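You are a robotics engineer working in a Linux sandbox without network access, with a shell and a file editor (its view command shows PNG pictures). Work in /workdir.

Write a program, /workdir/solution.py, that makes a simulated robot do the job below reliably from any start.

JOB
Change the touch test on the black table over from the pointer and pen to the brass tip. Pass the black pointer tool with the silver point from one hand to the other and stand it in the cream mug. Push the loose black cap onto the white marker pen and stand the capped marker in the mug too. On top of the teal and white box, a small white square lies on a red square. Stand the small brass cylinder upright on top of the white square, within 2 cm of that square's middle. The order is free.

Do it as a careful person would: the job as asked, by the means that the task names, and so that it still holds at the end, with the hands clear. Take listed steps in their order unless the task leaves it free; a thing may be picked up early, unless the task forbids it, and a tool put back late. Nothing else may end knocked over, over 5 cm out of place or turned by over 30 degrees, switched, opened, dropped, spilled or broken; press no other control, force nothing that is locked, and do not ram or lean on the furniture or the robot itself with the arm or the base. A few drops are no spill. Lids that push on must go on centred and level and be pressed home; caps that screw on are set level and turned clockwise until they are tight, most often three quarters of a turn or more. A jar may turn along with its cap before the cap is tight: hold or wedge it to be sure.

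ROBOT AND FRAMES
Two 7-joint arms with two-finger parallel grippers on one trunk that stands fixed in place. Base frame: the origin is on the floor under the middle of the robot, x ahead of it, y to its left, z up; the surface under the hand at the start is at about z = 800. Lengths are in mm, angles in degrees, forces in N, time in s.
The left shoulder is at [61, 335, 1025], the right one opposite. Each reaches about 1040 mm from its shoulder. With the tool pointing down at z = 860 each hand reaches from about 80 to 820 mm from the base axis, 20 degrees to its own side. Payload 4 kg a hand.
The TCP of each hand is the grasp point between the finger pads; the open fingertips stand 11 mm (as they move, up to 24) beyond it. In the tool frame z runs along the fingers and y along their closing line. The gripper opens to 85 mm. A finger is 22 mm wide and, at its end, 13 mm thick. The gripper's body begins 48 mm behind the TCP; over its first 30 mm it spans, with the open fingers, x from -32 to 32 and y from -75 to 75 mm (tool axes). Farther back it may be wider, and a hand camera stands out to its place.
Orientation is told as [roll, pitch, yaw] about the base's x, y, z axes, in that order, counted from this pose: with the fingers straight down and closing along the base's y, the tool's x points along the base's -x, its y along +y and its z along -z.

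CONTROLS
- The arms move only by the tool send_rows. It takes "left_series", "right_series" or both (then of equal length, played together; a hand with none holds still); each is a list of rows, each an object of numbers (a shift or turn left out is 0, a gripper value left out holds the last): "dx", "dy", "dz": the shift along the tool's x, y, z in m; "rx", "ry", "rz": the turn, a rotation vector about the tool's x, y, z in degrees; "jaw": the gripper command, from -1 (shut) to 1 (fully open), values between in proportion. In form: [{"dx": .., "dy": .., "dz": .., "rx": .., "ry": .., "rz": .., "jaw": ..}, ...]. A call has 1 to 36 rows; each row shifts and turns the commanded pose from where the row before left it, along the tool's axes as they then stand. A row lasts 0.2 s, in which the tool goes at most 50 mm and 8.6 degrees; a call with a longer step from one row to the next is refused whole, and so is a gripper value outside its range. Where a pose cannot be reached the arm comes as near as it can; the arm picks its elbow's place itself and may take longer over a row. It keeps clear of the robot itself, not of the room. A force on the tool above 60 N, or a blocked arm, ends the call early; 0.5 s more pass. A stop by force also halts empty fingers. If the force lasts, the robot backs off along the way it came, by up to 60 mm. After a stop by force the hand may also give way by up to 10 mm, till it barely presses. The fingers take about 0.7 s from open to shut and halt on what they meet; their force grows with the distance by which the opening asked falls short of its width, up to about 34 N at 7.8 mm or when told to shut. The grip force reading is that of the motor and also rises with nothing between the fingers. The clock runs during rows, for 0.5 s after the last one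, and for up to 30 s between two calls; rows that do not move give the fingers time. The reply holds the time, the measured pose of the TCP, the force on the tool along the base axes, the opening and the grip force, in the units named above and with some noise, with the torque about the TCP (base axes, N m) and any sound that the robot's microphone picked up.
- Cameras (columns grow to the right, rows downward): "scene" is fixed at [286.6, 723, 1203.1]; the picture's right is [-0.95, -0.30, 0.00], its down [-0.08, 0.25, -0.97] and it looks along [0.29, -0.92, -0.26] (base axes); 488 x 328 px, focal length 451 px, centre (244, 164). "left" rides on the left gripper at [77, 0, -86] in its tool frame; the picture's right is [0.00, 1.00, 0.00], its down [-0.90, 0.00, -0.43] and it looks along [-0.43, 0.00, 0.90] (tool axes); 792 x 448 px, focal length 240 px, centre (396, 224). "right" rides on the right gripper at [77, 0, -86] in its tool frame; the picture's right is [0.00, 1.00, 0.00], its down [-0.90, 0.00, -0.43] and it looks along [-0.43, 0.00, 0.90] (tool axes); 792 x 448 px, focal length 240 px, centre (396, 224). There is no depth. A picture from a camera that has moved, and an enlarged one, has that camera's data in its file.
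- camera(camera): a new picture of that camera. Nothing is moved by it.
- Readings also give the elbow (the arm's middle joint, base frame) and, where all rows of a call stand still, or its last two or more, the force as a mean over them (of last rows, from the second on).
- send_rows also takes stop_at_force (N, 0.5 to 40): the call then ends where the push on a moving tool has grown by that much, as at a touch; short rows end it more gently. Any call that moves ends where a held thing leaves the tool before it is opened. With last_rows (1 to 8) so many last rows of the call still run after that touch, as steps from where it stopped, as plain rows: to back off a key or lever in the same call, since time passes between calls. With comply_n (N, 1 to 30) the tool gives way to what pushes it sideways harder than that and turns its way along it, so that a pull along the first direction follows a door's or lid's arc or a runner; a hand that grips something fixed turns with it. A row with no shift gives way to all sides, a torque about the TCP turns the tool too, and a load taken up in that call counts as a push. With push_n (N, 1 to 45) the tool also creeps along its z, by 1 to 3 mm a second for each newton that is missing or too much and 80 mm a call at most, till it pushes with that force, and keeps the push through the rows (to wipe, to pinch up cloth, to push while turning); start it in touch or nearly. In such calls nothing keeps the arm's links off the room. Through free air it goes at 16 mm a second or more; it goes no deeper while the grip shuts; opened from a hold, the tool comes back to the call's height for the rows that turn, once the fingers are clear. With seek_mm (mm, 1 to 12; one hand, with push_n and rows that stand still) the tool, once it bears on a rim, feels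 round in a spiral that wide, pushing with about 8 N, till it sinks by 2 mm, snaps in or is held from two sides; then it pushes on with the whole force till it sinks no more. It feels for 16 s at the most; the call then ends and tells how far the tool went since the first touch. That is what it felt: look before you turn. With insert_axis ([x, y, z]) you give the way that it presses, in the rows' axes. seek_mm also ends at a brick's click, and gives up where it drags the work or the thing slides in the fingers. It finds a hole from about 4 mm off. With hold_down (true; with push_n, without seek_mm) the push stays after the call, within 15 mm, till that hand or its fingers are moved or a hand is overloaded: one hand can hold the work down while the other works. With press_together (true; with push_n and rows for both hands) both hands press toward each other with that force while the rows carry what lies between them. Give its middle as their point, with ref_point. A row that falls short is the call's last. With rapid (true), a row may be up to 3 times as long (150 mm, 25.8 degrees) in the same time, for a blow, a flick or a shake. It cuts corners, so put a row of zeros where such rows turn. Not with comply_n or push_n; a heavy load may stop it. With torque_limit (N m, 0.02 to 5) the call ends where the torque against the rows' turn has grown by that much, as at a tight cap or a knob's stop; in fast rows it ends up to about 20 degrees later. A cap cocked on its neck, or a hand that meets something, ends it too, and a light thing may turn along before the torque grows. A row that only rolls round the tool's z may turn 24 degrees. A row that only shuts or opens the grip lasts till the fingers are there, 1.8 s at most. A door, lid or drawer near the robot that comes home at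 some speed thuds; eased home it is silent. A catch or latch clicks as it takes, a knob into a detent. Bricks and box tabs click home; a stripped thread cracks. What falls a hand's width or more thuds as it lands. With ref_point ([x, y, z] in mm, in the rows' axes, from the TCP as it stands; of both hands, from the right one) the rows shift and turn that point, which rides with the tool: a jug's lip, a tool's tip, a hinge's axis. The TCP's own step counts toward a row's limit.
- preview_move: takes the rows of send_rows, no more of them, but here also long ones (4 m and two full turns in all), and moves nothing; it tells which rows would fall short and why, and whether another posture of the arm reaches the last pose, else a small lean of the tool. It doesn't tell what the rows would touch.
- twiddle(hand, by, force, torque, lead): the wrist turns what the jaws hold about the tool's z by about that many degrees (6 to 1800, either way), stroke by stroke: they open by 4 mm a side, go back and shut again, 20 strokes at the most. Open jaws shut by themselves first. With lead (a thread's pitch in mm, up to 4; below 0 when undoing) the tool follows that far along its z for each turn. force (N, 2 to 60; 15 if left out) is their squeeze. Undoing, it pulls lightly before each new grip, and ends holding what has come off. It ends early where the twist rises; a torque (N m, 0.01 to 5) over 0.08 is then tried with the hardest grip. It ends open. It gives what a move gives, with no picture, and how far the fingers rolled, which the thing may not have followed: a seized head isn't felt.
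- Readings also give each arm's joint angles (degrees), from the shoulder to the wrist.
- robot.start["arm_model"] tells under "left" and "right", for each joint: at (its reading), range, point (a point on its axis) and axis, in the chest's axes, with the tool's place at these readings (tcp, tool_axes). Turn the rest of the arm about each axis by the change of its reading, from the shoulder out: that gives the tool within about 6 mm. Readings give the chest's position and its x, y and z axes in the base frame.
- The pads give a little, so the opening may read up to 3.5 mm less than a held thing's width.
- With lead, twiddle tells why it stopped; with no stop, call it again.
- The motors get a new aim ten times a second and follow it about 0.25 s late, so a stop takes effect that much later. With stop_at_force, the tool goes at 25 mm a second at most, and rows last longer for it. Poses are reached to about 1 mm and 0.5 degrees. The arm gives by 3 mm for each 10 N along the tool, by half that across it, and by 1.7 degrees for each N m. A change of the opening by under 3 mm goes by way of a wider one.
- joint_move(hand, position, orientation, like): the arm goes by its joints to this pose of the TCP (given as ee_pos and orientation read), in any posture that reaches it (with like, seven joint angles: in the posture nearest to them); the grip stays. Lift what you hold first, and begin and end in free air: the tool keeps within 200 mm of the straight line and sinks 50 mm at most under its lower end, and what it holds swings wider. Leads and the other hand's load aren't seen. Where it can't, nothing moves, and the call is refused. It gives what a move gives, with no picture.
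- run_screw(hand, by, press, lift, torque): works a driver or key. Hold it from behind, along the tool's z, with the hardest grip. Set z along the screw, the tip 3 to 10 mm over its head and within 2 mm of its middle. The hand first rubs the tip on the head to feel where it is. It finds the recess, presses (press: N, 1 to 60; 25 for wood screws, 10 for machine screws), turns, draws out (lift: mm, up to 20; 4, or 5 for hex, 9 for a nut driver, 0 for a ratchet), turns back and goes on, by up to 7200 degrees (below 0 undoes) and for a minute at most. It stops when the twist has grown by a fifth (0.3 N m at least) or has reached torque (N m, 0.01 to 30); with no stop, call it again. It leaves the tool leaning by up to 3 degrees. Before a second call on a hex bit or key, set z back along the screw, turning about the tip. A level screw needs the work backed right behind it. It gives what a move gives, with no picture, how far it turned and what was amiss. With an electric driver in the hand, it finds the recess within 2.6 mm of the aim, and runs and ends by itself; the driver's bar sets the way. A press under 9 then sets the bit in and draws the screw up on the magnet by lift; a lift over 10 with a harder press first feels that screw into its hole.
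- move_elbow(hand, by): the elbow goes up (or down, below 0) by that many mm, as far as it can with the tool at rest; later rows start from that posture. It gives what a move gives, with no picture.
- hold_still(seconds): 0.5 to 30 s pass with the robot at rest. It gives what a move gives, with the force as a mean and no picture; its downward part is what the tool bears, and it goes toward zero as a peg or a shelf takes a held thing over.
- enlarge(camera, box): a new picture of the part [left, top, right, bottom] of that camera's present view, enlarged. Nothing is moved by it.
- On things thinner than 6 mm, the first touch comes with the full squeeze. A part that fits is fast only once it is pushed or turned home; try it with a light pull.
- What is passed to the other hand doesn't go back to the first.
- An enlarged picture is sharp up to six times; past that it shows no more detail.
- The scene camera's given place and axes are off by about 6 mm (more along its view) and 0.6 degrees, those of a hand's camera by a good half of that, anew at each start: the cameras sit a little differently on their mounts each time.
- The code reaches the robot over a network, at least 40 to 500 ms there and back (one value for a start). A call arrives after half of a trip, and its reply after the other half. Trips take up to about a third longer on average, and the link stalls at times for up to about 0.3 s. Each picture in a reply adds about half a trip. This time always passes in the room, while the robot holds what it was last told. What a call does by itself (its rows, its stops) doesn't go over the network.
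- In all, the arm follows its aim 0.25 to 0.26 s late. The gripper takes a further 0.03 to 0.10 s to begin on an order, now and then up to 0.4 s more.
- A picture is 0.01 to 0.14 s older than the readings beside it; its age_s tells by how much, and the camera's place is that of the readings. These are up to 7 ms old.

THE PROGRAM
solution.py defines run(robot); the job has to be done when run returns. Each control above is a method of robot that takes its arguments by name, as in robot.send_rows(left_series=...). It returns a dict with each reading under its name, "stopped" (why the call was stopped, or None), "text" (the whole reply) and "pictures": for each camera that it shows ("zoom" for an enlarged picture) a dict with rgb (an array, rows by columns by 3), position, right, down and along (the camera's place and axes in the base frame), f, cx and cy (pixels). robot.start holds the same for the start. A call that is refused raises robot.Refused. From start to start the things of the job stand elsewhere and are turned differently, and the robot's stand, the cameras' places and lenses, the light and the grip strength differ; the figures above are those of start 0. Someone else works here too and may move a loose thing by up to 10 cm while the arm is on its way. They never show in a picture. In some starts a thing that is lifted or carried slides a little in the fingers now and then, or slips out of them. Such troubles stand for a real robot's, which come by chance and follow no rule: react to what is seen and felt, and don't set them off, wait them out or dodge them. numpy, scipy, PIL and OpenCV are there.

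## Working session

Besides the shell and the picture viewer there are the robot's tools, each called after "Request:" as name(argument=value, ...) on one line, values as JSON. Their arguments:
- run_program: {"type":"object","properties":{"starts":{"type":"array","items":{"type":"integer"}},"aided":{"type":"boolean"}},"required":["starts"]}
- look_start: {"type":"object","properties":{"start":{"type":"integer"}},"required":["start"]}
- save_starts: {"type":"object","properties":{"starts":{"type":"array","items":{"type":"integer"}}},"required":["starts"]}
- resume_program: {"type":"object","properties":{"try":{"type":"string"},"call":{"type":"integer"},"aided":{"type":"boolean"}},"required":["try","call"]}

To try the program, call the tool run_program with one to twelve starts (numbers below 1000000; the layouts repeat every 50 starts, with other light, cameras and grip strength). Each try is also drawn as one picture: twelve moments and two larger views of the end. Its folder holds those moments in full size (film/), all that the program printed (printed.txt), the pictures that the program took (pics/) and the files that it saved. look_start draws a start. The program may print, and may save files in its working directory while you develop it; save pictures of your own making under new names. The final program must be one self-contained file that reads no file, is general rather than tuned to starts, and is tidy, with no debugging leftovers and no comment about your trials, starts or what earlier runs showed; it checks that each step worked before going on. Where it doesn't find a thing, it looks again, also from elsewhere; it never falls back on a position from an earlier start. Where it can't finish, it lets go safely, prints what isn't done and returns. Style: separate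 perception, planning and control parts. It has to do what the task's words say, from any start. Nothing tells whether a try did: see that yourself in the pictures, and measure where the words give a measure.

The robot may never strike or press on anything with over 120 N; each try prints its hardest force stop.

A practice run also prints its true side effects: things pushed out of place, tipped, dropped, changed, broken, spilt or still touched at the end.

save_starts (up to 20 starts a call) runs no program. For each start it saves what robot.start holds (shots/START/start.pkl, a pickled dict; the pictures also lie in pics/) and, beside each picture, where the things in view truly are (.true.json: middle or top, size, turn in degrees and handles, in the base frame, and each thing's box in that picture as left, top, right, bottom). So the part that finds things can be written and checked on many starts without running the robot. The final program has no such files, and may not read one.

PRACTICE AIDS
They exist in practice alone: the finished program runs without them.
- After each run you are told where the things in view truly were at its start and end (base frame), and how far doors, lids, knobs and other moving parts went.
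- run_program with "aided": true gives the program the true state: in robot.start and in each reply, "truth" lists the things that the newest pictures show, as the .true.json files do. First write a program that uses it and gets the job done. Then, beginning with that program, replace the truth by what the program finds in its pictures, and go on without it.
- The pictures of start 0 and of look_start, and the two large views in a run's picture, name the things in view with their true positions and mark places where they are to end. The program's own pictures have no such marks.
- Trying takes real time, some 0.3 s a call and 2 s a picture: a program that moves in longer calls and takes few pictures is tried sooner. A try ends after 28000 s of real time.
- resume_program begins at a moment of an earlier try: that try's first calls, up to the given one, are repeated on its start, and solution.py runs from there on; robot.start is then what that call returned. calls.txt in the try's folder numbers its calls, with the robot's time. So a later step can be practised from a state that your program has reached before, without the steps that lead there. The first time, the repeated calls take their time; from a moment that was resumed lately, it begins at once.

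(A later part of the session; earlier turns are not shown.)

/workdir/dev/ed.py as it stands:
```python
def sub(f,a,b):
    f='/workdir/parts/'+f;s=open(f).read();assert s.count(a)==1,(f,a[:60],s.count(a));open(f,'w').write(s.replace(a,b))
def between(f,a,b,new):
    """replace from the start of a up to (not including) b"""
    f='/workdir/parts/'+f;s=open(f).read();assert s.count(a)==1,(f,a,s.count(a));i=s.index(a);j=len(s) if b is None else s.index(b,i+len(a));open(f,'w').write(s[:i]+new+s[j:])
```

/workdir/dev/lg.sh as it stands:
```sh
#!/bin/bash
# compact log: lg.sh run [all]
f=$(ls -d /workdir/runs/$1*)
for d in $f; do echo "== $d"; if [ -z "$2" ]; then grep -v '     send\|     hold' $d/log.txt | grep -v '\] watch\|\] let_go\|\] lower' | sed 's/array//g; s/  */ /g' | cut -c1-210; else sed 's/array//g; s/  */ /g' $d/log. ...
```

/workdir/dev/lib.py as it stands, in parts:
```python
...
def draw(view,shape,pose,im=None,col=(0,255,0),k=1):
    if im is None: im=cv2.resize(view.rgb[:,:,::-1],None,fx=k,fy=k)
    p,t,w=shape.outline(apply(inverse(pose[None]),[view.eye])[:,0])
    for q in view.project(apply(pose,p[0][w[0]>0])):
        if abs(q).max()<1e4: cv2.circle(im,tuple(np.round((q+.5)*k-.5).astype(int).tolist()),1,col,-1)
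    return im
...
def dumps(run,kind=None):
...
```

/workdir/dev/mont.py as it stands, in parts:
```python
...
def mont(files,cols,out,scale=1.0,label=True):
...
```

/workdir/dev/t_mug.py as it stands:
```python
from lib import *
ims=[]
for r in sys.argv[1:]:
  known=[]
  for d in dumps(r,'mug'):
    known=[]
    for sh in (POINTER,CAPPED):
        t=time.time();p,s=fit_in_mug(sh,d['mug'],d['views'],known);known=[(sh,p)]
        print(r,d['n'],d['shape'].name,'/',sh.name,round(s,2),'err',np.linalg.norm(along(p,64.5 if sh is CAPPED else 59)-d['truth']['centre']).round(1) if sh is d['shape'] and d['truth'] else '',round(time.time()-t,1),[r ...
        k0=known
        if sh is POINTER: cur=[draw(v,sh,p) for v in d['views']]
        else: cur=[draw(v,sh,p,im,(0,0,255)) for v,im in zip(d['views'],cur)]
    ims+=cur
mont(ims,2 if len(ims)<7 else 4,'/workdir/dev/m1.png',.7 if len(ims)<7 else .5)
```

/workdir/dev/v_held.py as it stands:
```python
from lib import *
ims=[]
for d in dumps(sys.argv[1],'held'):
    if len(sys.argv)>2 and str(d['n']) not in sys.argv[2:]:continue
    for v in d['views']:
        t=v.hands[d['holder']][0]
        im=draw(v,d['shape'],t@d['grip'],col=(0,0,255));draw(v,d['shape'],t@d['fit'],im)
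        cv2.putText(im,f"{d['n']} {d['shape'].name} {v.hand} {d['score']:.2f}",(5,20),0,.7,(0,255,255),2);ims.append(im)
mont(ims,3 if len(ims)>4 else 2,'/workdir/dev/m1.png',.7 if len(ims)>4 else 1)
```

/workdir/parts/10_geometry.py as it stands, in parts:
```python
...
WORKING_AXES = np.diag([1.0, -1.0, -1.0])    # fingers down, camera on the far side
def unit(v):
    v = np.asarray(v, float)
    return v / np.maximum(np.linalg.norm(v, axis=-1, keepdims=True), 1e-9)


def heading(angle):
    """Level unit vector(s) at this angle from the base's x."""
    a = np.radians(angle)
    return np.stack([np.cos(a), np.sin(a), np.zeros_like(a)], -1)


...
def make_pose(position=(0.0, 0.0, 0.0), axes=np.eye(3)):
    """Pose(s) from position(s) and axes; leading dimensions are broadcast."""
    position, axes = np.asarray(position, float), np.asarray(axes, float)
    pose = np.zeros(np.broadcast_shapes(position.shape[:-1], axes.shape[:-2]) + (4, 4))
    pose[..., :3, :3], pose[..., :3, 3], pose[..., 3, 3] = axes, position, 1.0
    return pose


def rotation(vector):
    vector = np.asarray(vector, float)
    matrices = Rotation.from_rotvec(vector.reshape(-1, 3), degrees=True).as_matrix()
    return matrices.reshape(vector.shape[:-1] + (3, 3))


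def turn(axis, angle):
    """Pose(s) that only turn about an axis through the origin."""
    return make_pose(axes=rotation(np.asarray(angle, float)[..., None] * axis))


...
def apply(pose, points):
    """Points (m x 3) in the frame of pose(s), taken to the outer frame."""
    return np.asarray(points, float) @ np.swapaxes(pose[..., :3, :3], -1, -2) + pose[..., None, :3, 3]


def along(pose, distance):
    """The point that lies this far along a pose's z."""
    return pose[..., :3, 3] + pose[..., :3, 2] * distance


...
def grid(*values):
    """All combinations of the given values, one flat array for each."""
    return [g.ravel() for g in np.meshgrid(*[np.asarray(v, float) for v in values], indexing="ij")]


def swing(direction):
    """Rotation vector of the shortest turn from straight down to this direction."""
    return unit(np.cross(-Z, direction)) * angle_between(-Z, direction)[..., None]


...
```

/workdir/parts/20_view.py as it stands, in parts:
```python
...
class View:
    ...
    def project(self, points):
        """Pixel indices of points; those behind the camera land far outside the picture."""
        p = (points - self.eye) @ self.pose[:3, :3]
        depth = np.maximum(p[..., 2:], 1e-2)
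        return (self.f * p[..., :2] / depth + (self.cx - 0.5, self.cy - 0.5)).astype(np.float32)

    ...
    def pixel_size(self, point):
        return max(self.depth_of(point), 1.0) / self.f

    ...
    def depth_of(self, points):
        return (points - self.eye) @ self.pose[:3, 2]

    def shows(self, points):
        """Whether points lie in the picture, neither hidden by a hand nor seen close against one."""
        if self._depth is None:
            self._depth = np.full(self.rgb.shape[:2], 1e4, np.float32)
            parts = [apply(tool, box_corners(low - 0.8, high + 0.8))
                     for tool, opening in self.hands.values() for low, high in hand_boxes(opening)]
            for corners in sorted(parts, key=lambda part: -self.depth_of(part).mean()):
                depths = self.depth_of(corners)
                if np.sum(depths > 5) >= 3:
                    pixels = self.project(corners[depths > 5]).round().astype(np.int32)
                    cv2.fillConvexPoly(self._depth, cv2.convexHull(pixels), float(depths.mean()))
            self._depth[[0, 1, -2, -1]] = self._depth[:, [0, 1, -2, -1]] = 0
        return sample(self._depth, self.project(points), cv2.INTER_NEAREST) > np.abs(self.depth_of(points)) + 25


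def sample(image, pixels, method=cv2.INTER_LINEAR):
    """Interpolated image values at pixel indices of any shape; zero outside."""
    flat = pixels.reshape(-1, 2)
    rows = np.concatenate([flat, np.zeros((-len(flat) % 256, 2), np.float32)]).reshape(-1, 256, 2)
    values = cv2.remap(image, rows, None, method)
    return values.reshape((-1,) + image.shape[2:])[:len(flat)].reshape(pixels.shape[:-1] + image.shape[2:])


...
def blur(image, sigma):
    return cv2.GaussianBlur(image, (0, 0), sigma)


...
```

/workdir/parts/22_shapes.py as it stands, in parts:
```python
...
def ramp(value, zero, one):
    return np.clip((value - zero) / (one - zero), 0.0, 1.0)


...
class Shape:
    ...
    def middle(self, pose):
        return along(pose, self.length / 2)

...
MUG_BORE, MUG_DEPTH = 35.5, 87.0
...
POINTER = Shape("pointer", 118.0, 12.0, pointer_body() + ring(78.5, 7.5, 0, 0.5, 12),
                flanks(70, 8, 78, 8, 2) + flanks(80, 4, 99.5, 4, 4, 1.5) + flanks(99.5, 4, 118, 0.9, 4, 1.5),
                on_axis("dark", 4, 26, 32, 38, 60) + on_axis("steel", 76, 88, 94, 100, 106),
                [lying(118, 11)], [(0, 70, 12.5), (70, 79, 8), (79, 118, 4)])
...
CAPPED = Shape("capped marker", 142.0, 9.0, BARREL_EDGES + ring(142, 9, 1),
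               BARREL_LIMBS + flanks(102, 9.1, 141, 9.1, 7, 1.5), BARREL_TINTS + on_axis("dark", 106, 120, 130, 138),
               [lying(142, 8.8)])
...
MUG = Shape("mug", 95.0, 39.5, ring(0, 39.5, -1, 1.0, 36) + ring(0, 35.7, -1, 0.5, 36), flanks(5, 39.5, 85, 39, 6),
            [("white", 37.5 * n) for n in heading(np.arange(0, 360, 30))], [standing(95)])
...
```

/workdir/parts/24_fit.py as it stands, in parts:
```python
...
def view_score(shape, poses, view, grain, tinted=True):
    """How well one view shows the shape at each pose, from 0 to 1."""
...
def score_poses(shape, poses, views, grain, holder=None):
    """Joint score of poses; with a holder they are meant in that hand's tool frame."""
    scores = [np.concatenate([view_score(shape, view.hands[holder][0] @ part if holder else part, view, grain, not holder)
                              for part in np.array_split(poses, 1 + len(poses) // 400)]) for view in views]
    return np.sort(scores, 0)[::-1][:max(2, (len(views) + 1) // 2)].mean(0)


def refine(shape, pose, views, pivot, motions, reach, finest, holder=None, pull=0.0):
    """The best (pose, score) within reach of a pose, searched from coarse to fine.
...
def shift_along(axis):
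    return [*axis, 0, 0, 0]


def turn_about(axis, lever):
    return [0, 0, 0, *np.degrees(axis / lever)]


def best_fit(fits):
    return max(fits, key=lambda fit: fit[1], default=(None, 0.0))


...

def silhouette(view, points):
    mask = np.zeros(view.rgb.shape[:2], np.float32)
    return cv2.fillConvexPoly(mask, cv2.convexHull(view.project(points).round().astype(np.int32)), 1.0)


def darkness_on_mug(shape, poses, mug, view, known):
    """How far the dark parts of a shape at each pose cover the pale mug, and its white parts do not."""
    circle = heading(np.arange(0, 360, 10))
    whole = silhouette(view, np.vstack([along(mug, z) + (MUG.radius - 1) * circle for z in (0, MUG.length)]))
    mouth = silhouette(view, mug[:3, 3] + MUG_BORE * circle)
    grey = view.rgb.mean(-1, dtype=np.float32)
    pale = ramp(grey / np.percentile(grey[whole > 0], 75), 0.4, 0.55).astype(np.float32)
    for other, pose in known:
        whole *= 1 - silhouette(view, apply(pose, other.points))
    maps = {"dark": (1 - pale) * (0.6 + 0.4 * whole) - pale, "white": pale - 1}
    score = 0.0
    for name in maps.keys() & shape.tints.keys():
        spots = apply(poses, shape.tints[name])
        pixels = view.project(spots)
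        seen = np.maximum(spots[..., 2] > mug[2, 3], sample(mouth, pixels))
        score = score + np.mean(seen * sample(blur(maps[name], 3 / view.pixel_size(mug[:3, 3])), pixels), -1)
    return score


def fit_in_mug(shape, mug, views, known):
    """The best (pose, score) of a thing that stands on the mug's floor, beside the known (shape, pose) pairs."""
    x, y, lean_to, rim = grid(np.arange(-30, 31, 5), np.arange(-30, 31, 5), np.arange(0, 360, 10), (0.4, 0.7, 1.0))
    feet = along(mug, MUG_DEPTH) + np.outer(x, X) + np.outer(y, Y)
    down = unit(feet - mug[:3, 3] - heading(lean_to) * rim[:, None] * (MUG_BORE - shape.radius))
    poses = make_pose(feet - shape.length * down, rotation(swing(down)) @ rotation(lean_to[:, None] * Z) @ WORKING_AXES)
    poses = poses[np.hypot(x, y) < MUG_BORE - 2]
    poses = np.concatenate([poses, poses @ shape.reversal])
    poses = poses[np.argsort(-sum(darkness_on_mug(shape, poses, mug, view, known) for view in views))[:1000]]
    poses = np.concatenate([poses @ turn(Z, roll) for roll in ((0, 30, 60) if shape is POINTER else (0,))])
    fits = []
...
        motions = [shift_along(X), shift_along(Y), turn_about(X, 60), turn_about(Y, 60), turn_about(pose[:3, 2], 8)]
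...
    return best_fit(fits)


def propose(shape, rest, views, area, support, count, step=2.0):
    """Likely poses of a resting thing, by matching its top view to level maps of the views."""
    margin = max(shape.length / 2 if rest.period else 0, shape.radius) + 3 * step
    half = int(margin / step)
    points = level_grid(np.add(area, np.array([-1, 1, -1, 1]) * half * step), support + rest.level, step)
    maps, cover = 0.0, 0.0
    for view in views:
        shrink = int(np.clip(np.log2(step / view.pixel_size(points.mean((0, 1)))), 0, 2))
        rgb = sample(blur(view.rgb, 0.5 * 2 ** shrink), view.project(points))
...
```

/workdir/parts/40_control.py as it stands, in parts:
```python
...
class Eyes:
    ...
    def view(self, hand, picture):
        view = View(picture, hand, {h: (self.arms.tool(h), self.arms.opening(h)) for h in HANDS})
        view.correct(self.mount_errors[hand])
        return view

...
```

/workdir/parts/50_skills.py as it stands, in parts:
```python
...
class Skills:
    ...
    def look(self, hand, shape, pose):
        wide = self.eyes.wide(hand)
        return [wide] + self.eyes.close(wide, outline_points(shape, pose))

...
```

```bash
cd /workdir; dev/lg.sh 011_start5 | head -70 | grep -v 'recognise.* True' | cut -c1-190; dev/lg.sh 011_start5 all | grep -n -B12 -A8 'no longer where' | head -50 | cut -c1-170
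```

```text
== /workdir/runs/011_start5
[9 10s c40] stow_pointer 
[9 10s c40] pick pointer
[11 42s c42] plan 0.6 r[505. -47. 826.] tilt 0 az 45 tw 74 50.0 o[-56. -0. 14.7] ax90.0
[21 58s c45] take_over_pointer right
[30 72s c49] held pointer right 2 0.44 o[-56. -0. 14.7] ax90.0 -> o[-55.5 1.1 14.4] ax91.2 | mid [412.8 109.3 901.3] tilt 127.3 ([413.0, 111.0, 901.0], -123.0, 59)
[35 82s c49] hand_on right
[37 85s c50] bring_over left mug
[37 85s c51] plan 2.7 l[ 567. -195. 923.] tilt 34 az -30 tw -30 40.0 
[48 107s c56] held pointer left 2 0.25 o[6.1 0.1 1.3] ax-29.9 -> o[7.2 0.7 0.4] ax-30.5 | mid [ 575. -199.4 991. ] tilt 176.3 ([575.0, -201.0, 991.0], -26.0, 90)
[50 107s c58] plan 1.8 l[ 570. -205. 923.] tilt 31 az -43 tw -39 40.0 
[56 121s c58] check_mug pointer
[66 134s c62] recognise pointer False 0.0 (([ 573.1, -212. , 872.6]), -73, -1) ([577.0, -211.0, 859.0], -59.0, 82)
[66 134s c65] in mug pointer 0.16 [ 585.7 -200. 861.8] tilt 153.1 ([577.0, -211.0, 859.0], -59.0, 82)
[66 134s c65] stow_pointer 
[66 134s c65] check_mug pointer
[74 146s c70] in mug pointer 0.16 [ 584.9 -200.5 862.9] tilt 154.4 ([577.0, -211.0, 859.0], -59.0, 82)
[74 146s c70] pick pointer
[77 152s c73] recognise pointer False None None ([577.0, -211.0, 859.0], -59.0, 82)
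[82 173s c86] plan 5.0 l[537. 155. 828.] tilt 40 az 31 tw -149 80.0 o[ 9.2 0. 14. ] ax-50.0
[86 179s c88] recognise pointer False 0.03 (([595. , 147.8, 811. ]), -14, 0) ([577.0, -211.0, 859.0], -59.0, 82)
[86 179s c88] TROUBLE in confirm the pointer is no longer where it was
[86 179s c88] stow_pointer 
[86 179s c88] pick pointer
[89 184s c91] recognise pointer False None None ([577.0, -211.0, 859.0], -59.0, 82)
[92 191s c95] recognise pointer False None None ([577.0, -211.0, 859.0], -59.0, 82)
[112 220s c107] recognise pointer False None None ([577.0, -211.0, 859.0], -59.0, 82)
[138 267s c117] recognise pointer False None None ([577.0, -211.0, 859.0], -59.0, 82)
[138 267s c118] TROUBLE in find the pointer was not found
[138 267s c118] stow_pointer 
[138 267s c118] pick pointer
[141 274s c119] recognise pointer False None None ([577.0, -211.0, 859.0], -59.0, 82)
[144 281s c121] recognise pointer False None None ([577.0, -211.0, 859.0], -59.0, 82)
[164 307s c126] recognise pointer False None None ([577.0, -211.0, 859.0], -59.0, 82)
[190 348s c136] recognise pointer False None None ([577.0, -211.0, 859.0], -59.0, 82)
[190 348s c136] TROUBLE in find the pointer was not found
[190 348s c136] stow_pointer 
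[190 348s c136] pick pointer
[193 356s c137] recognise pointer False None None ([577.0, -211.0, 859.0], -59.0, 82)
[196 362s c139] recognise pointer False None None ([577.0, -211.0, 859.0], -59.0, 82)
[216 388s c144] recognise pointer False None None ([577.0, -211.0, 859.0], -59.0, 82)
[242 429s c153] recognise pointer False None None ([577.0, -211.0, 859.0], -59.0, 82)
[242 429s c153] TROUBLE in find the pointer was not found
[242 429s c153] stow_marker 
[242 429s c154] pick cap
[242 429s c154] plan 0.4 l[444. -76. 842.] tilt 35 az -30 tw -30 44.2 o[5.7 0. 3.7] ax-35.0
[251 448s c155] pick marker
[253 451s c155] plan 0.8 r[572. -42. 826.] tilt 0 az 59 tw 88 43.0 o[-58. -0. 17.5] ax90.0
[263 465s c156] press_cap right
[263 465s c156] aim_cap right
[272 472s c157] held cap left 2 0.45 o[5.7 0. 3.7] ax-35.0 -> o[5.2 0.7 0.7] ax-35.0 | mid [464.8 92.7 948.8] tilt 114.9 ([465.0, 93.0, 949.0], -27.0, 66)
[274 472s c158] held marker right 2 0.50 o[-58. -0. 17.5] ax90.0 -> o[-58. -0.5 17.4] ax89.4 | mid [422.1 13.6 895.2] tilt 66.7 ([422.0, 13.0, 894.0], 59.0, 66)
[297 506s c158] hand_on right
[299 509s c158] bring_over left mug
[299 509s c158] plan 0.8 l[ 579. -178. 946.] tilt 40 az -40 tw -28 34.0 
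72-[74 146s c70] in mug pointer 0.16 [ 584.9 -200.5 862.9] tilt 154.4 ([577.0, -211.0, 859.0], -59.0, 82)
73-[74 146s c70] pick pointer
74-[74 146s c70] watch right
75-[76 152s c71] send 3 r[ 522. -208. 980.] tilt 17 az 100 tw -30 w 84.9 0.1 F [0.1, 0.5, 0.2] q [0, 27, -6, 86, -15, 69, -30] de 17 
76-[77 152s c73] recognise pointer False None None ([577.0, -211.0, 859.0], -59.0, 82)
77-[77 152s c73] watch right
78-[79 159s c74] send 13 r[ 510. -202. 972.] tilt 18 az -79 tw 30 w 84.9 0.0 F [0.0, -0.9, -0.6] q [20, 29, -10, 86, 22, 73, -8] de 23 
79-[80 159s c79] recognise pointer True 0.29 (([595. , 147.8, 811. ]), -14, 0) ([577.0, -211.0, 859.0], -59.0, 82)
80-[82 173s c86] send 5 r[ 467. -300. 950.] tilt 15 az 29 tw 30 w 84.9 0.0 F [-0.5, 0.0, 0.2] q [-24, 14, -27, 114, -1, 40, 29] de 40 
81-[82 173s c86] plan 5.0 l[537. 155. 828.] tilt 40 az 31 tw -149 80.0 o[ 9.2 0. 14. ] ax-50.0
82-[84 179s c87] send 23 l[515. 145. 896.] tilt 40 az 30 tw -150 w 80.2 0.0 F [0.1, -0.4, 1.1] q [37, 32, -11, 112, 67, 50, 52] de 33 
83-[86 179s c88] recognise pointer False 0.03 (([595. , 147.8, 811. ]), -14, 0) ([577.0, -211.0, 859.0], -59.0, 82)
84:[86 179s c88] TROUBLE in confirm the pointer is no longer where it was
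85-[86 179s c88] stow_pointer 
86-[86 179s c88] pick pointer
87-[86 179s c88] watch left
88-[88 184s c89] send 11 l[497. 142. 960.] tilt 55 az 40 tw -90 w 84.6 0.1 F [-0.5, -0.7, -0.4] q [54, 32, -2, 108, 63, 67, -7] de 8 
89-[89 184s c91] recognise pointer False None None ([577.0, -211.0, 859.0], -59.0, 82)
90-[89 184s c91] watch left
91-[91 191s c91] send 19 l[509. 149. 969.] tilt 5 az -1 tw -0 w 84.6 0.1 F [0.4, 0.0, -0.6] q [22, 24, -2, 90, 3, 61, -24] de 7 
92-[92 191s c95] recognise pointer False None None ([577.0, -211.0, 859.0], -59.0, 82)
```

View /workdir/runs/011_start5/film.png

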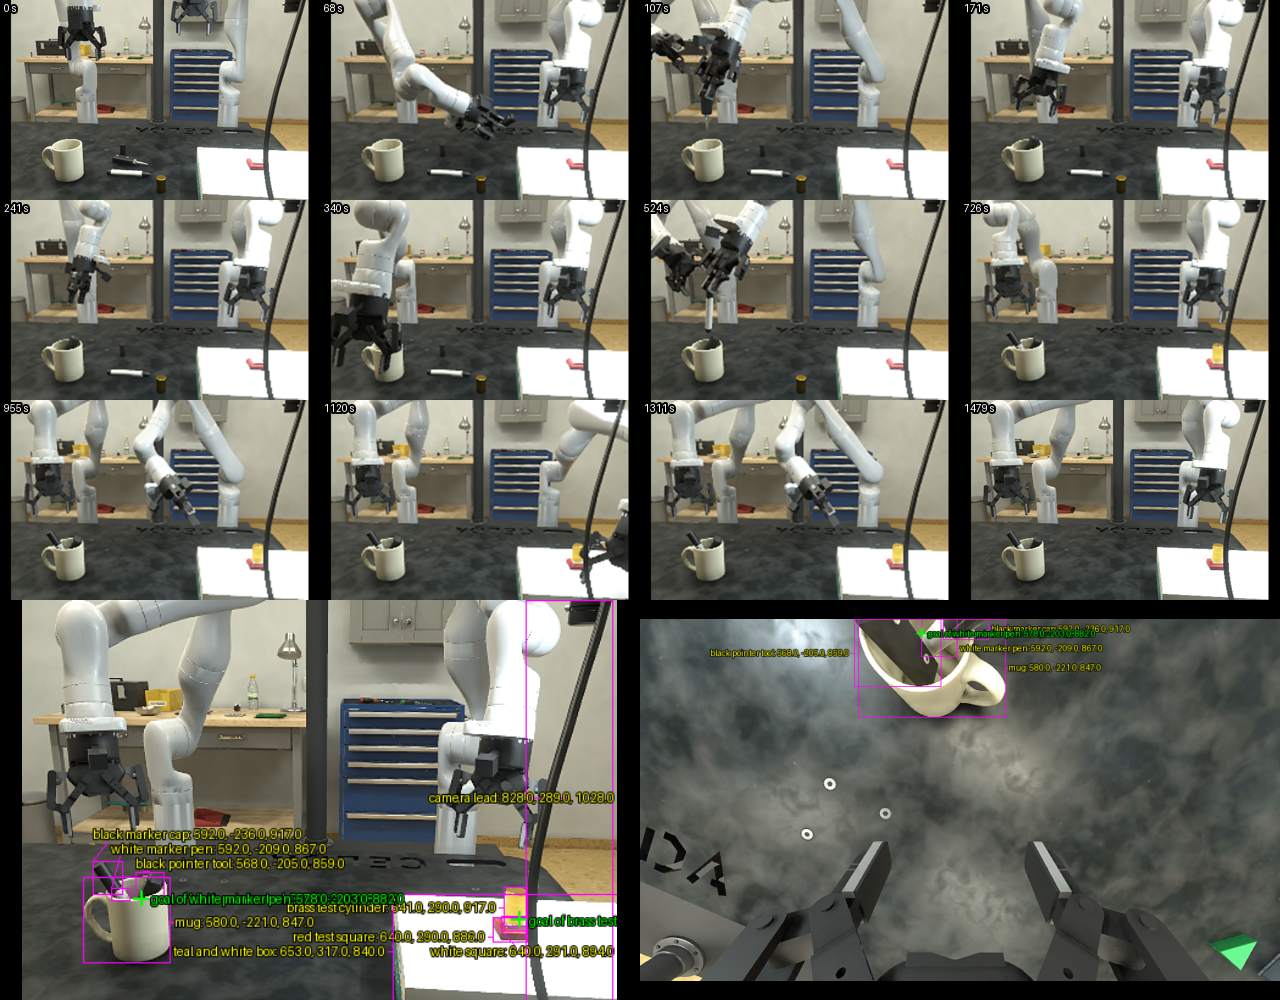

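```bash
cd /workdir/dev; python3 t_mug.py 011_start5 011_start16 011_start10 011_start9; cd ..; dev/lg.sh 011_start9 | grep -v 'recognise.* True' | cut -c1-190 | sed -n 3,75p
```

```text
011_start5 66 pointer / pointer 0.16 err 14.3 1.4 [0.8, -0.02]
011_start5 66 pointer / capped marker 0.17 err  1.0 [-0.3, -0.11]
011_start5 74 pointer / pointer 0.16 err 13.7 1.3 [-0.04, 0.83]
011_start5 74 pointer / capped marker 0.17 err  1.0 [-0.42, -0.02]
011_start5 330 capped marker / pointer 0.18 err  1.4 [0.64, 0.66]
011_start5 330 capped marker / capped marker 0.19 err 7.3 0.9 [-0.77, 0.35]
011_start5 338 capped marker / pointer 0.19 err  1.4 [0.33, 0.55]
011_start5 338 capped marker / capped marker 0.23 err 1.8 1.0 [0.3, -1.16]
011_start16 68 pointer / pointer 0.19 err 14.6 1.3 [0.43, -0.03]
011_start16 68 pointer / capped marker 0.17 err  0.9 [-0.78, -0.2]
011_start16 154 capped marker / pointer 0.13 err  1.4 [0.3, 0.13]
011_start16 154 capped marker / capped marker 0.17 err 4.3 0.9 [-0.17, -0.03]
011_start10 100 pointer / pointer 0.19 err 8.4 1.3 [-0.2, 0.94]
011_start10 100 pointer / capped marker 0.17 err  1.0 [-0.08, -0.3]
011_start10 183 capped marker / pointer 0.17 err  1.4 [0.39, 0.32]
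011_start10 183 capped marker / capped marker 0.21 err 3.9 1.0 [-0.6, -0.13]
011_start9 61 pointer / pointer 0.24 err 0.8 1.3 [0.6, 0.87]
011_start9 61 pointer / capped marker 0.17 err  1.1 [-0.26, -0.13]
011_start9 423 capped marker / pointer 0.2 err  1.4 [0.59, 0.8]
011_start9 423 capped marker / capped marker 0.33 err 1.9 1.0 [-0.07, -0.09]
[9 12s c36] pick pointer
[11 46s c37] plan 4.0 r[899. -38. 826.] tilt 50 az 47 tw 47 80.0 o[36. -0. 66.6] ax-140.0
[19 62s c41] take_over_pointer right
[28 78s c45] held pointer right 2 0.31 o[36. -0. 66.6] ax-140.0 -> o[41.8 -2.7 72.3] ax-139.4 | mid [421.9 116.4 888.6] tilt 70.8 ([422.0, 116.0, 889.0], -99.0, 20)
[31 88s c45] hand_on right
[33 92s c46] bring_over left mug
[33 92s c46] plan 3.0 l[ 734. -200. 919.] tilt 60 az -30 tw -30 40.0 
[43 110s c50] held pointer left 2 0.29 o[10.9 1.1 5.5] ax-60.0 -> o[ 9.5 -0.5 6.6] ax-60.6 | mid [ 742.6 -204.8 987.8] tilt 179.0 ([742.0, -205.0, 989.0], -145.0, 89)
[45 110s c52] plan 1.5 l[ 733. -202. 921.] tilt 61 az -30 tw -30 40.0 
[51 130s c52] check_mug pointer
[61 144s c56] recognise pointer False 0.06 (([ 742. , -206.4, 864.1]), 103, -1) ([751.0, -219.0, 865.0], 129.0, 78)
[61 144s c59] in mug pointer 0.24 [ 750.9 -218.6 865.7] tilt 165.7 ([751.0, -219.0, 865.0], 129.0, 78)
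[61 144s c59] stow_marker 
[61 144s c60] pick cap
[63 155s c61] plan 0.8 l[ 446. -172. 840.] tilt 45 az -60 tw -60 44.2 o[ 7.1 -0. 4.9] ax-45.0
[71 170s c63] pick marker
[73 176s c64] plan 0.9 r[ 571. -141. 826.] tilt 0 az 61 tw 90 43.0 o[-58. -0. 17.5] ax90.0
[82 194s c67] press_cap right
[82 194s c67] aim_cap right
[91 205s c69] held cap left 2 0.40 o[ 7.1 -0. 4.9] ax-45.0 -> o[12.6 0.2 9.2] ax-42.5 | mid [475. 180.2 953.7] tilt 116.0 ([473.0, 181.0, 955.0], 56.0, 66)
[93 205s c71] held marker right 2 0.10 o[-58. -0. 17.5] ax90.0 -> o[-72.3 1. 27.1] ax88.9 | mid [411.8 114.6 885.3] tilt 67.0 ([381.0, 84.0, 876.0], 88.0, 66)
[122 261s c71] TROUBLE in press_cap the cap did not go on
[122 261s c71] stow_marker 
[122 261s c71] press_cap right
[122 261s c71] aim_cap right
[133 273s c73] held cap left 2 0.46 o[12.6 0.2 9.2] ax-42.5 -> o[ 8.4 -0.1 6.3] ax-40.9 | mid [465.8 185.1 962.2] tilt 115.7 ([467.0, 184.0, 962.0], 56.0, 68)
[135 273s c74] held marker right 2 0.10 o[-58. -0. 17.5] ax90.0 -> o[-56.4 -0.2 17. ] ax90.6 | mid [425.3 114.5 899.8] tilt 66.7 ([380.0, 84.0, 876.0], 88.0, 66)
[164 328s c74] TROUBLE in press_cap the cap did not go on
[164 328s c74] stow_marker 
[164 328s c74] press_cap right
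[164 328s c74] aim_cap right
[175 339s c76] held cap left 2 0.46 o[ 8.4 -0.1 6.3] ax-40.9 -> o[9.9 0.9 7.8] ax-40.9 | mid [471.1 179.9 959.6] tilt 113.9 ([471.0, 181.0, 960.0], 55.0, 69)
[177 339s c76] held marker right 2 0.10 o[-58. -0. 17.5] ax90.0 -> o[-56.5 1.1 18.5] ax90.6 | mid [424.3 116.1 899.4] tilt 65.3 ([380.0, 84.0, 876.0], 88.0, 66)
[205 393s c76] TROUBLE in press_cap the cap did not go on
[205 393s c76] stow_marker 
[205 393s c77] press_cap right
[205 393s c77] aim_cap right
[216 404s c78] held cap left 2 0.49 o[9.9 0.9 7.8] ax-40.9 -> o[9.9 0.7 7.8] ax-40.9 | mid [468.1 181.6 961. ] tilt 113.1 ([468.0, 182.0, 961.0], 53.0, 69)
[218 404s c79] held marker right 2 0.11 o[-58. -0. 17.5] ax90.0 -> o[-56.5 0.6 18.5] ax90.6 | mid [424.1 116.4 899.5] tilt 65.3 ([381.0, 84.0, 876.0], 88.0, 66)
[247 459s c79] TROUBLE in press_cap the cap did not go on
[247 459s c79] stow_marker 
[247 459s c79] press_cap right
[247 459s c79] aim_cap right
[258 470s c80] held cap left 2 0.48 o[9.9 0.7 7.8] ax-40.9 -> o[10.4 0.7 7.8] ax-40.9 | mid [469.1 184.4 959.1] tilt 114.1 ([469.0, 185.0, 960.0], 50.0, 68)
[260 470s c81] held marker right 2 0.10 o[-58. -0. 17.5] ax90.0 -> o[-56.5 1.6 18.5] ax90.6 | mid [424.4 116.2 899.3] tilt 65.0 ([381.0, 84.0, 876.0], 88.0, 65)
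[288 524s c81] TROUBLE in press_cap the cap did not go on
[288 524s c81] set_brass 
[288 524s c81] lay_down left left
[288 524s c84] plan 1.8 l[668. -56. 841.] tilt 41 az -16 tw -15 34.2 
[297 545s c85] lay_down right right
[297 545s c86] plan 0.7 r[ 494. -303. 826.] tilt 0 az 1 tw 30 33.0 
[304 558s c87] pick brass cylinder
[306 562s c88] plan 0.3 l[434. -49. 835.] tilt 30 az -30 tw -30 51.0 o[ 7.5 0. -1.3] ax-30.0
[316 578s c88] bring_over left white square
[316 578s c89] plan 1.9 l[634. 194. 932.] tilt 30 az -30 tw -30 41.0 
[324 587s c90] held brass cylinder left 2 0.49 o[ 7.5 0. -1.3] ax-30.0 -> o[ 7.7 -0.2 -2. ] ax-32.5 | mid [638.9 193.2 952.2] tilt 177.7 ([640.0, 192.0, 952.0], -87.0, 0)
[326 587s c90] plan 1.4 l[635. 192. 931.] tilt 32 az -31 tw -30 41.0 
[332 601s c90] check_square 
[338 608s c91] stow_marker 
[338 608s c92] pick cap
[338 608s c92] plan 0.6 l[671. -55. 840.] tilt 45 az -15 tw -15 44.2 o[7.1 0. 4.9] ax-45.0
[346 624s c93] pick marker
[348 630s c93] plan 3.1 r[ 449. -329. 826.] tilt 0 az -180 tw 29 43.0 o[50. -0. 17.5] ax-90.0
[352 632s c94] plan 0.5 r[ 444. -332. 826.] tilt 0 az 1 tw 30 43.0 o[-58. -0. 17.5] ax90.0
[361 648s c95] press_cap right
[361 648s c95] aim_cap right
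[370 657s c97] held cap left 2 0.40 o[7.1 0. 4.9] ax-45.0 -> o[ 6.3 -0.5 4.2] ax-43.4 | mid [466.3 93.3 937.2] tilt 107.2 ([466.0, 93.0, 938.0], 5.0, 74)
[372 657s c97] held marker right 2 0.44 o[-58. -0. 17.5] ax90.0 -> o[-57.5 1.1 16.9] ax89.4 | mid [424.6 12.4 897.4] tilt 73.7 ([424.0, 13.0, 896.0], 83.0, 73)
[392 696s c97] hand_on right
[394 700s c98] bring_over left mug
[394 700s c98] plan 2.4 l[ 709. -199. 948.] tilt 47 az -35 tw -35 34.0 
[404 713s c100] held capped marker left 2 0.51 o[-91.2 -0.5 107.4] ax136.6 -> o[-93.3 -1. 106.3] ax135.6 | mid [ 718.3 -206. 993.7] tilt 2.8 ([718.0, -206.0, 994.0], 44.0, 2)
[406 713s c100] plan 1.3 l[ 708. -199. 948.] tilt 48 az -35 tw -35 34.0 
```

View /workdir/dev/m1.png

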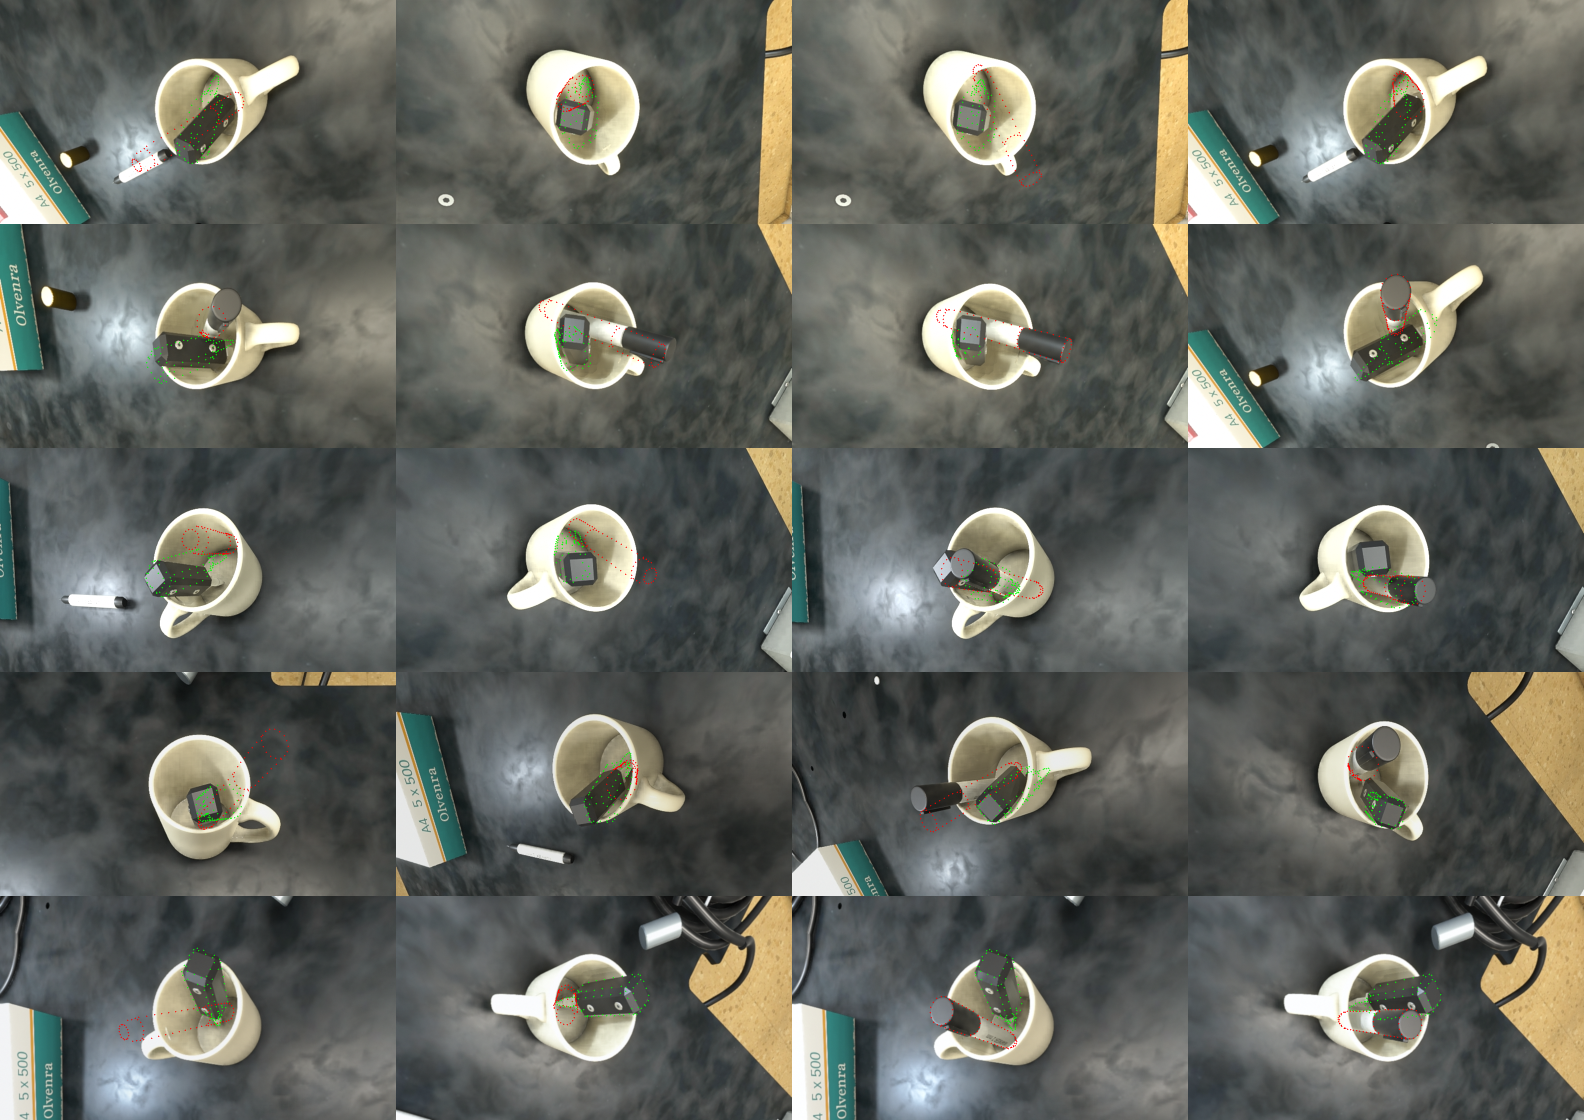

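```bash
cd /workdir; dev/lg.sh 011_start9 all | sed -n '/^\[71 /,/^\[97 /p' | cut -c1-200 | sed 's/ q \[.*\] de [0-9]*//' | head -40; cd dev; python3 v_held.py 011_start9 91 93
```

```text
[71 170s c63] send 5 l[ 434. -155. 887.] tilt 45 az -60 tw -60 w 19.9 28.8 F [1.3, -0.3, 1.0] 
[71 170s c63] pick marker
[73 176s c64] send 20 l[466. 301. 948.] tilt 15 az -31 tw -30 w 19.9 28.7 F [0.2, 0.0, 1.0] 
[73 176s c64] plan 0.9 r[ 571. -141. 826.] tilt 0 az 61 tw 90 43.0 o[-58. -0. 17.5] ax90.0
[75 181s c65] send 15 r[ 571. -141. 898.] tilt 0 az 117 tw 90 w 42.7 0.0 F [-0.9, 0.7, -0.4] 
[77 181s c66] recognise marker True 0.45 (([ 572. , -135.8, 808.5]), 88, 0) ([572.0, -136.0, 808.0], -2.0, 90)
[78 186s c66] send 3 r[ 571. -142. 872.] tilt 0 az 134 tw 89 w 42.7 0.0 F [-1.2, -0.5, 0.0] 
[79 187s c66] send 2 r[ 572. -143. 871.] tilt 0 az -46 tw 89 w 42.7 0.1 F [0.3, -0.6, -0.5] 
[80 191s c67] send 12 5.0 r[ 572. -142. 826.] tilt 0 az -65 tw 89 w 42.7 0.1 F [0.2, -0.5, -0.5] 
[81 192s c67] send 2 r[ 572. -142. 826.] tilt 0 az -46 tw 89 w 12.2 29.2 F [-0.1, 0.4, -0.3] 
[82 194s c67] send 5 r[ 572. -142. 876.] tilt 0 az -46 tw 89 w 12.2 29.3 F [-0.4, -0.1, -0.4] 
[82 194s c67] press_cap right
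[82 194s c67] aim_cap right
[85 201s c68] send 16 r[420. 100. 909.] tilt 45 az 100 tw 45 w 12.2 28.5 F [-0.2, 0.0, -0.4] 
[87 205s c69] send 11 l[478. 198. 971.] tilt 46 az -94 tw 6 w 19.9 28.9 F [-0.2, 0.1, -0.5] 
[91 205s c69] held cap left 2 0.40 o[ 7.1 -0. 4.9] ax-45.0 -> o[12.6 0.2 9.2] ax-42.5 | mid [475. 180.2 953.7] tilt 116.0 ([473.0, 181.0, 955.0], 56.0, 66)
[93 205s c71] held marker right 2 0.10 o[-58. -0. 17.5] ax90.0 -> o[-72.3 1. 27.1] ax88.9 | mid [411.8 114.6 885.3] tilt 67.0 ([381.0, 84.0, 876.0], 88.0, 66)
[94 212s c71] send 5 l[497. 185. 953.] tilt 47 az -97 tw 5 w 19.9 28.5 F [0.5, 0.3, -0.3] 
[95 214s c71] send 2 l[497. 185. 955.] tilt 47 az -97 tw 5 w 19.9 28.8 F [0.1, 0.2, 0.4] 
[96 215s c71] send 4 l[497. 185. 955.] tilt 47 az -97 tw 5 w 19.9 29.0 F [-0.3, -0.3, -0.2] 
[97 218s c71] send 10 9.0 l[471. 166. 940.] tilt 47 az -97 tw 5 w 19.9 29.3 F [0.3, 0.3, 0.0] 
```

View /workdir/dev/m1.png

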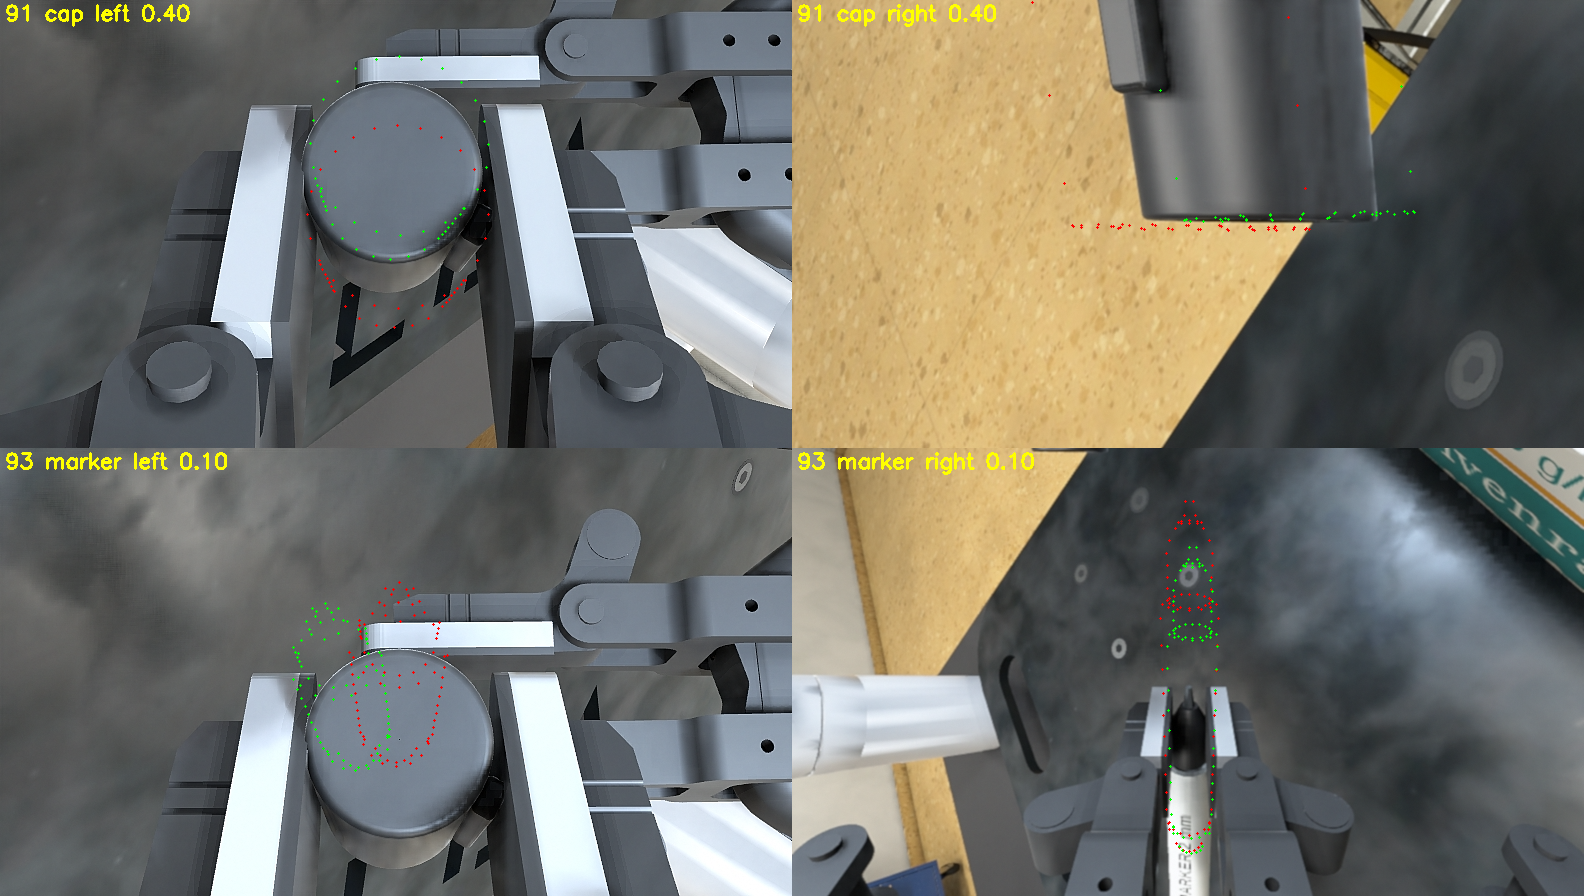

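```bash
cd /workdir/dev; cat > e1.py <<'E'
from ed import *
between('24_fit.py','def silhouette(','def propose(','''def silhouette(view, points):
    mask = np.zeros(view.rgb.shape[:2], np.float32)
    return cv2.fillConvexPoly(mask, cv2.convexHull(view.project(points).round().astype(np.int32)), 1.0)


class MugView:
    """A view of the mug, prepared for finding what stands in it."""

    def __init__(self, view, mug):
        circle = heading(np.arange(0, 360, 10))
        self.view, self.mug, self.scale = view, mug, view.pixel_size(mug[:3, 3])
        self.mouth = silhouette(view, mug[:3, 3] + (MUG_BORE - 2) * circle)
        whole, halo = (silhouette(view, np.vstack([along(mug, z) + (MUG.radius + spare) * circle for z in (0, MUG.length)]))
                       for spare in (-1, 2))
        grey = view.rgb.mean(-1, dtype=np.float32)
        dark = ramp(grey / np.percentile(grey[whole > 0], 75), 0.55, 0.4).astype(np.float32)
        gloss = np.ones((int(18 / self.scale),) * 2, np.uint8)
        dark = np.maximum(dark, self.mouth * cv2.morphologyEx(dark * whole, cv2.MORPH_CLOSE, gloss))
        self.evidence = blur(dark * (0.3 + 0.7 * whole) - (1 - dark), 3 / self.scale)
        view.hide((halo > self.mouth) & (cv2.dilate(dark * whole, np.ones((5, 5), np.uint8)) < 0.5))

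    def dark_area(self, shape, poses, start, end):
        """How much of the pale mug the part of a shape between start and end is seen to darken, at each pose."""
        spots = apply(poses, np.outer(np.linspace(start + 3, end - 3, 6), Z))
        pixels = self.view.project(spots)
        seen = np.maximum(spots[..., 2] > self.mug[2, 3], sample(self.mouth, pixels))
        length = np.linalg.norm(pixels[:, 0] - pixels[:, -1], axis=-1) * self.scale + 1.6 * shape.radius
        return length * np.mean(seen * sample(self.evidence, pixels), -1)


def fit_in_mug(shape, mug, views):
    """The best (pose, score) of a thing that stands on the mug's floor."""
    x, y, lean_to, rim = grid(np.arange(-30, 31, 5), np.arange(-30, 31, 5), np.arange(0, 360, 10), (0.4, 0.7, 1.0))
    feet = along(mug, MUG_DEPTH) + np.outer(x, X) + np.outer(y, Y)
    down = unit(feet - mug[:3, 3] - heading(lean_to) * rim[:, None] * (MUG_BORE - shape.radius))
    poses = make_pose(feet - shape.length * down, rotation(swing(down)) @ rotation(lean_to[:, None] * Z) @ WORKING_AXES)
    poses = poses[np.hypot(x, y) < MUG_BORE - 2]
    poses = np.concatenate([poses, poses @ shape.reversal])
    looks = [MugView(view, mug) for view in views]
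    if shape is POINTER:
        fitness = sum(look.dark_area(shape, poses, 0, 70) for look in looks)
    else:
        fitness = sum(look.dark_area(shape, poses, 100, 142) - look.dark_area(shape, poses, 55, 97) for look in looks)
    poses = poses[np.argsort(-fitness)[:1000]]
    poses = np.concatenate([poses @ turn(Z, roll) for roll in ((0, 30, 60) if shape is POINTER else (0,))])
    fits = []
    for pose in poses[np.argsort(-score_poses(shape, poses, views, 1.0))[:6]]:
        motions = [shift_along(X), shift_along(Y), turn_about(X, 60), turn_about(Y, 60), turn_about(pose[:3, 2], 8)]
        fits.append(refine(shape, pose, views, shape.middle(pose), motions, 2.0, 0.5))
    return best_fit(fits)


''')
sub('20_view.py','''    def shows(self, points):
        """Whether points lie in the picture, neither hidden by a hand nor seen close against one."""
        if self._depth is None:''','''    def blocked_from(self):
        """For each pixel, the depth from which the view is blocked."""
        if self._depth is None:''')
sub('20_view.py','''        return sample(self._depth, self.project(points), cv2.INTER_NEAREST) > np.abs(self.depth_of(points)) + 25
''','''        return self._depth

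    def hide(self, mask):
        self.blocked_from()[mask] = 0

    def shows(self, points):
        """Whether points lie in the picture, neither hidden by a hand nor seen close against one."""
        return sample(self.blocked_from(), self.project(points), cv2.INTER_NEAREST) > np.abs(self.depth_of(points)) + 25
''')
E
python3 e1.py; cat > t_mug.py <<'E'
from lib import *
ims=[]
for r in sys.argv[1:]:
  for d in dumps(r,'mug'):
    out=f"{r} {d['n']} {d['shape'].name:14s}"
    for sh in (POINTER,CAPPED):
        t=time.time();p,s=fit_in_mug(sh,d['mug'],d['views'])
        out+=f" | {sh.name} {s:.2f} {[round(float(view_score(sh,p[None],v,.5)[0]),2) for v in d['views']]}"+(f" err {np.linalg.norm(along(p,64.5 if sh is CAPPED else 59)-d['truth']['centre']):.1f}" if sh is d['shape'] and d['truth'] else '')
        if sh is POINTER: cur=[draw(v,sh,p) for v in d['views']]
        else: cur=[draw(v,sh,p,im,(0,0,255)) for v,im in zip(d['views'],cur)]
    print(out);ims+=[c[40:408,196:596] for c in cur]
mont(ims,6,'/workdir/dev/m1.png',.7)
E
python3 t_mug.py 010_start13 011_start5 011_start16 011_start10 011_start9
```

```text
010_start13 71 pointer        | pointer 0.26 [0.3, 0.23] err 8.5 | capped marker 0.19 [0.32, 0.06]
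010_start13 154 capped marker  | pointer 0.23 [0.35, 0.12] | capped marker 0.31 [0.21, 0.42] err 8.3
010_start13 162 capped marker  | pointer 0.28 [0.17, 0.39] | capped marker 0.30 [0.49, 0.1] err 7.9
011_start5 66 pointer        | pointer 0.17 [0.11, 0.24] err 18.0 | capped marker 0.25 [0.11, 0.4]
011_start5 74 pointer        | pointer 0.18 [0.19, 0.18] err 19.5 | capped marker 0.24 [0.4, 0.08]
011_start5 330 capped marker  | pointer 0.21 [0.33, 0.09] | capped marker 0.24 [-0.0, 0.48] err 31.3
011_start5 338 capped marker  | pointer 0.21 [0.08, 0.33] | capped marker 0.22 [0.41, 0.03] err 30.8
011_start16 68 pointer        | pointer 0.23 [0.15, 0.32] err 8.2 | capped marker 0.21 [0.4, 0.02]
011_start16 154 capped marker  | pointer 0.15 [0.14, 0.15] | capped marker 0.30 [0.37, 0.23] err 3.9
011_start10 100 pointer        | pointer 0.30 [0.33, 0.28] err 9.0 | capped marker 0.11 [0.16, 0.05]
011_start10 183 capped marker  | pointer 0.23 [0.08, 0.38] | capped marker 0.17 [0.14, 0.2] err 5.8
011_start9 61 pointer        | pointer 0.20 [0.12, 0.28] err 6.1 | capped marker 0.19 [0.12, 0.26]
011_start9 423 capped marker  | pointer 0.17 [0.06, 0.27] | capped marker 0.40 [0.45, 0.36] err 2.2
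```

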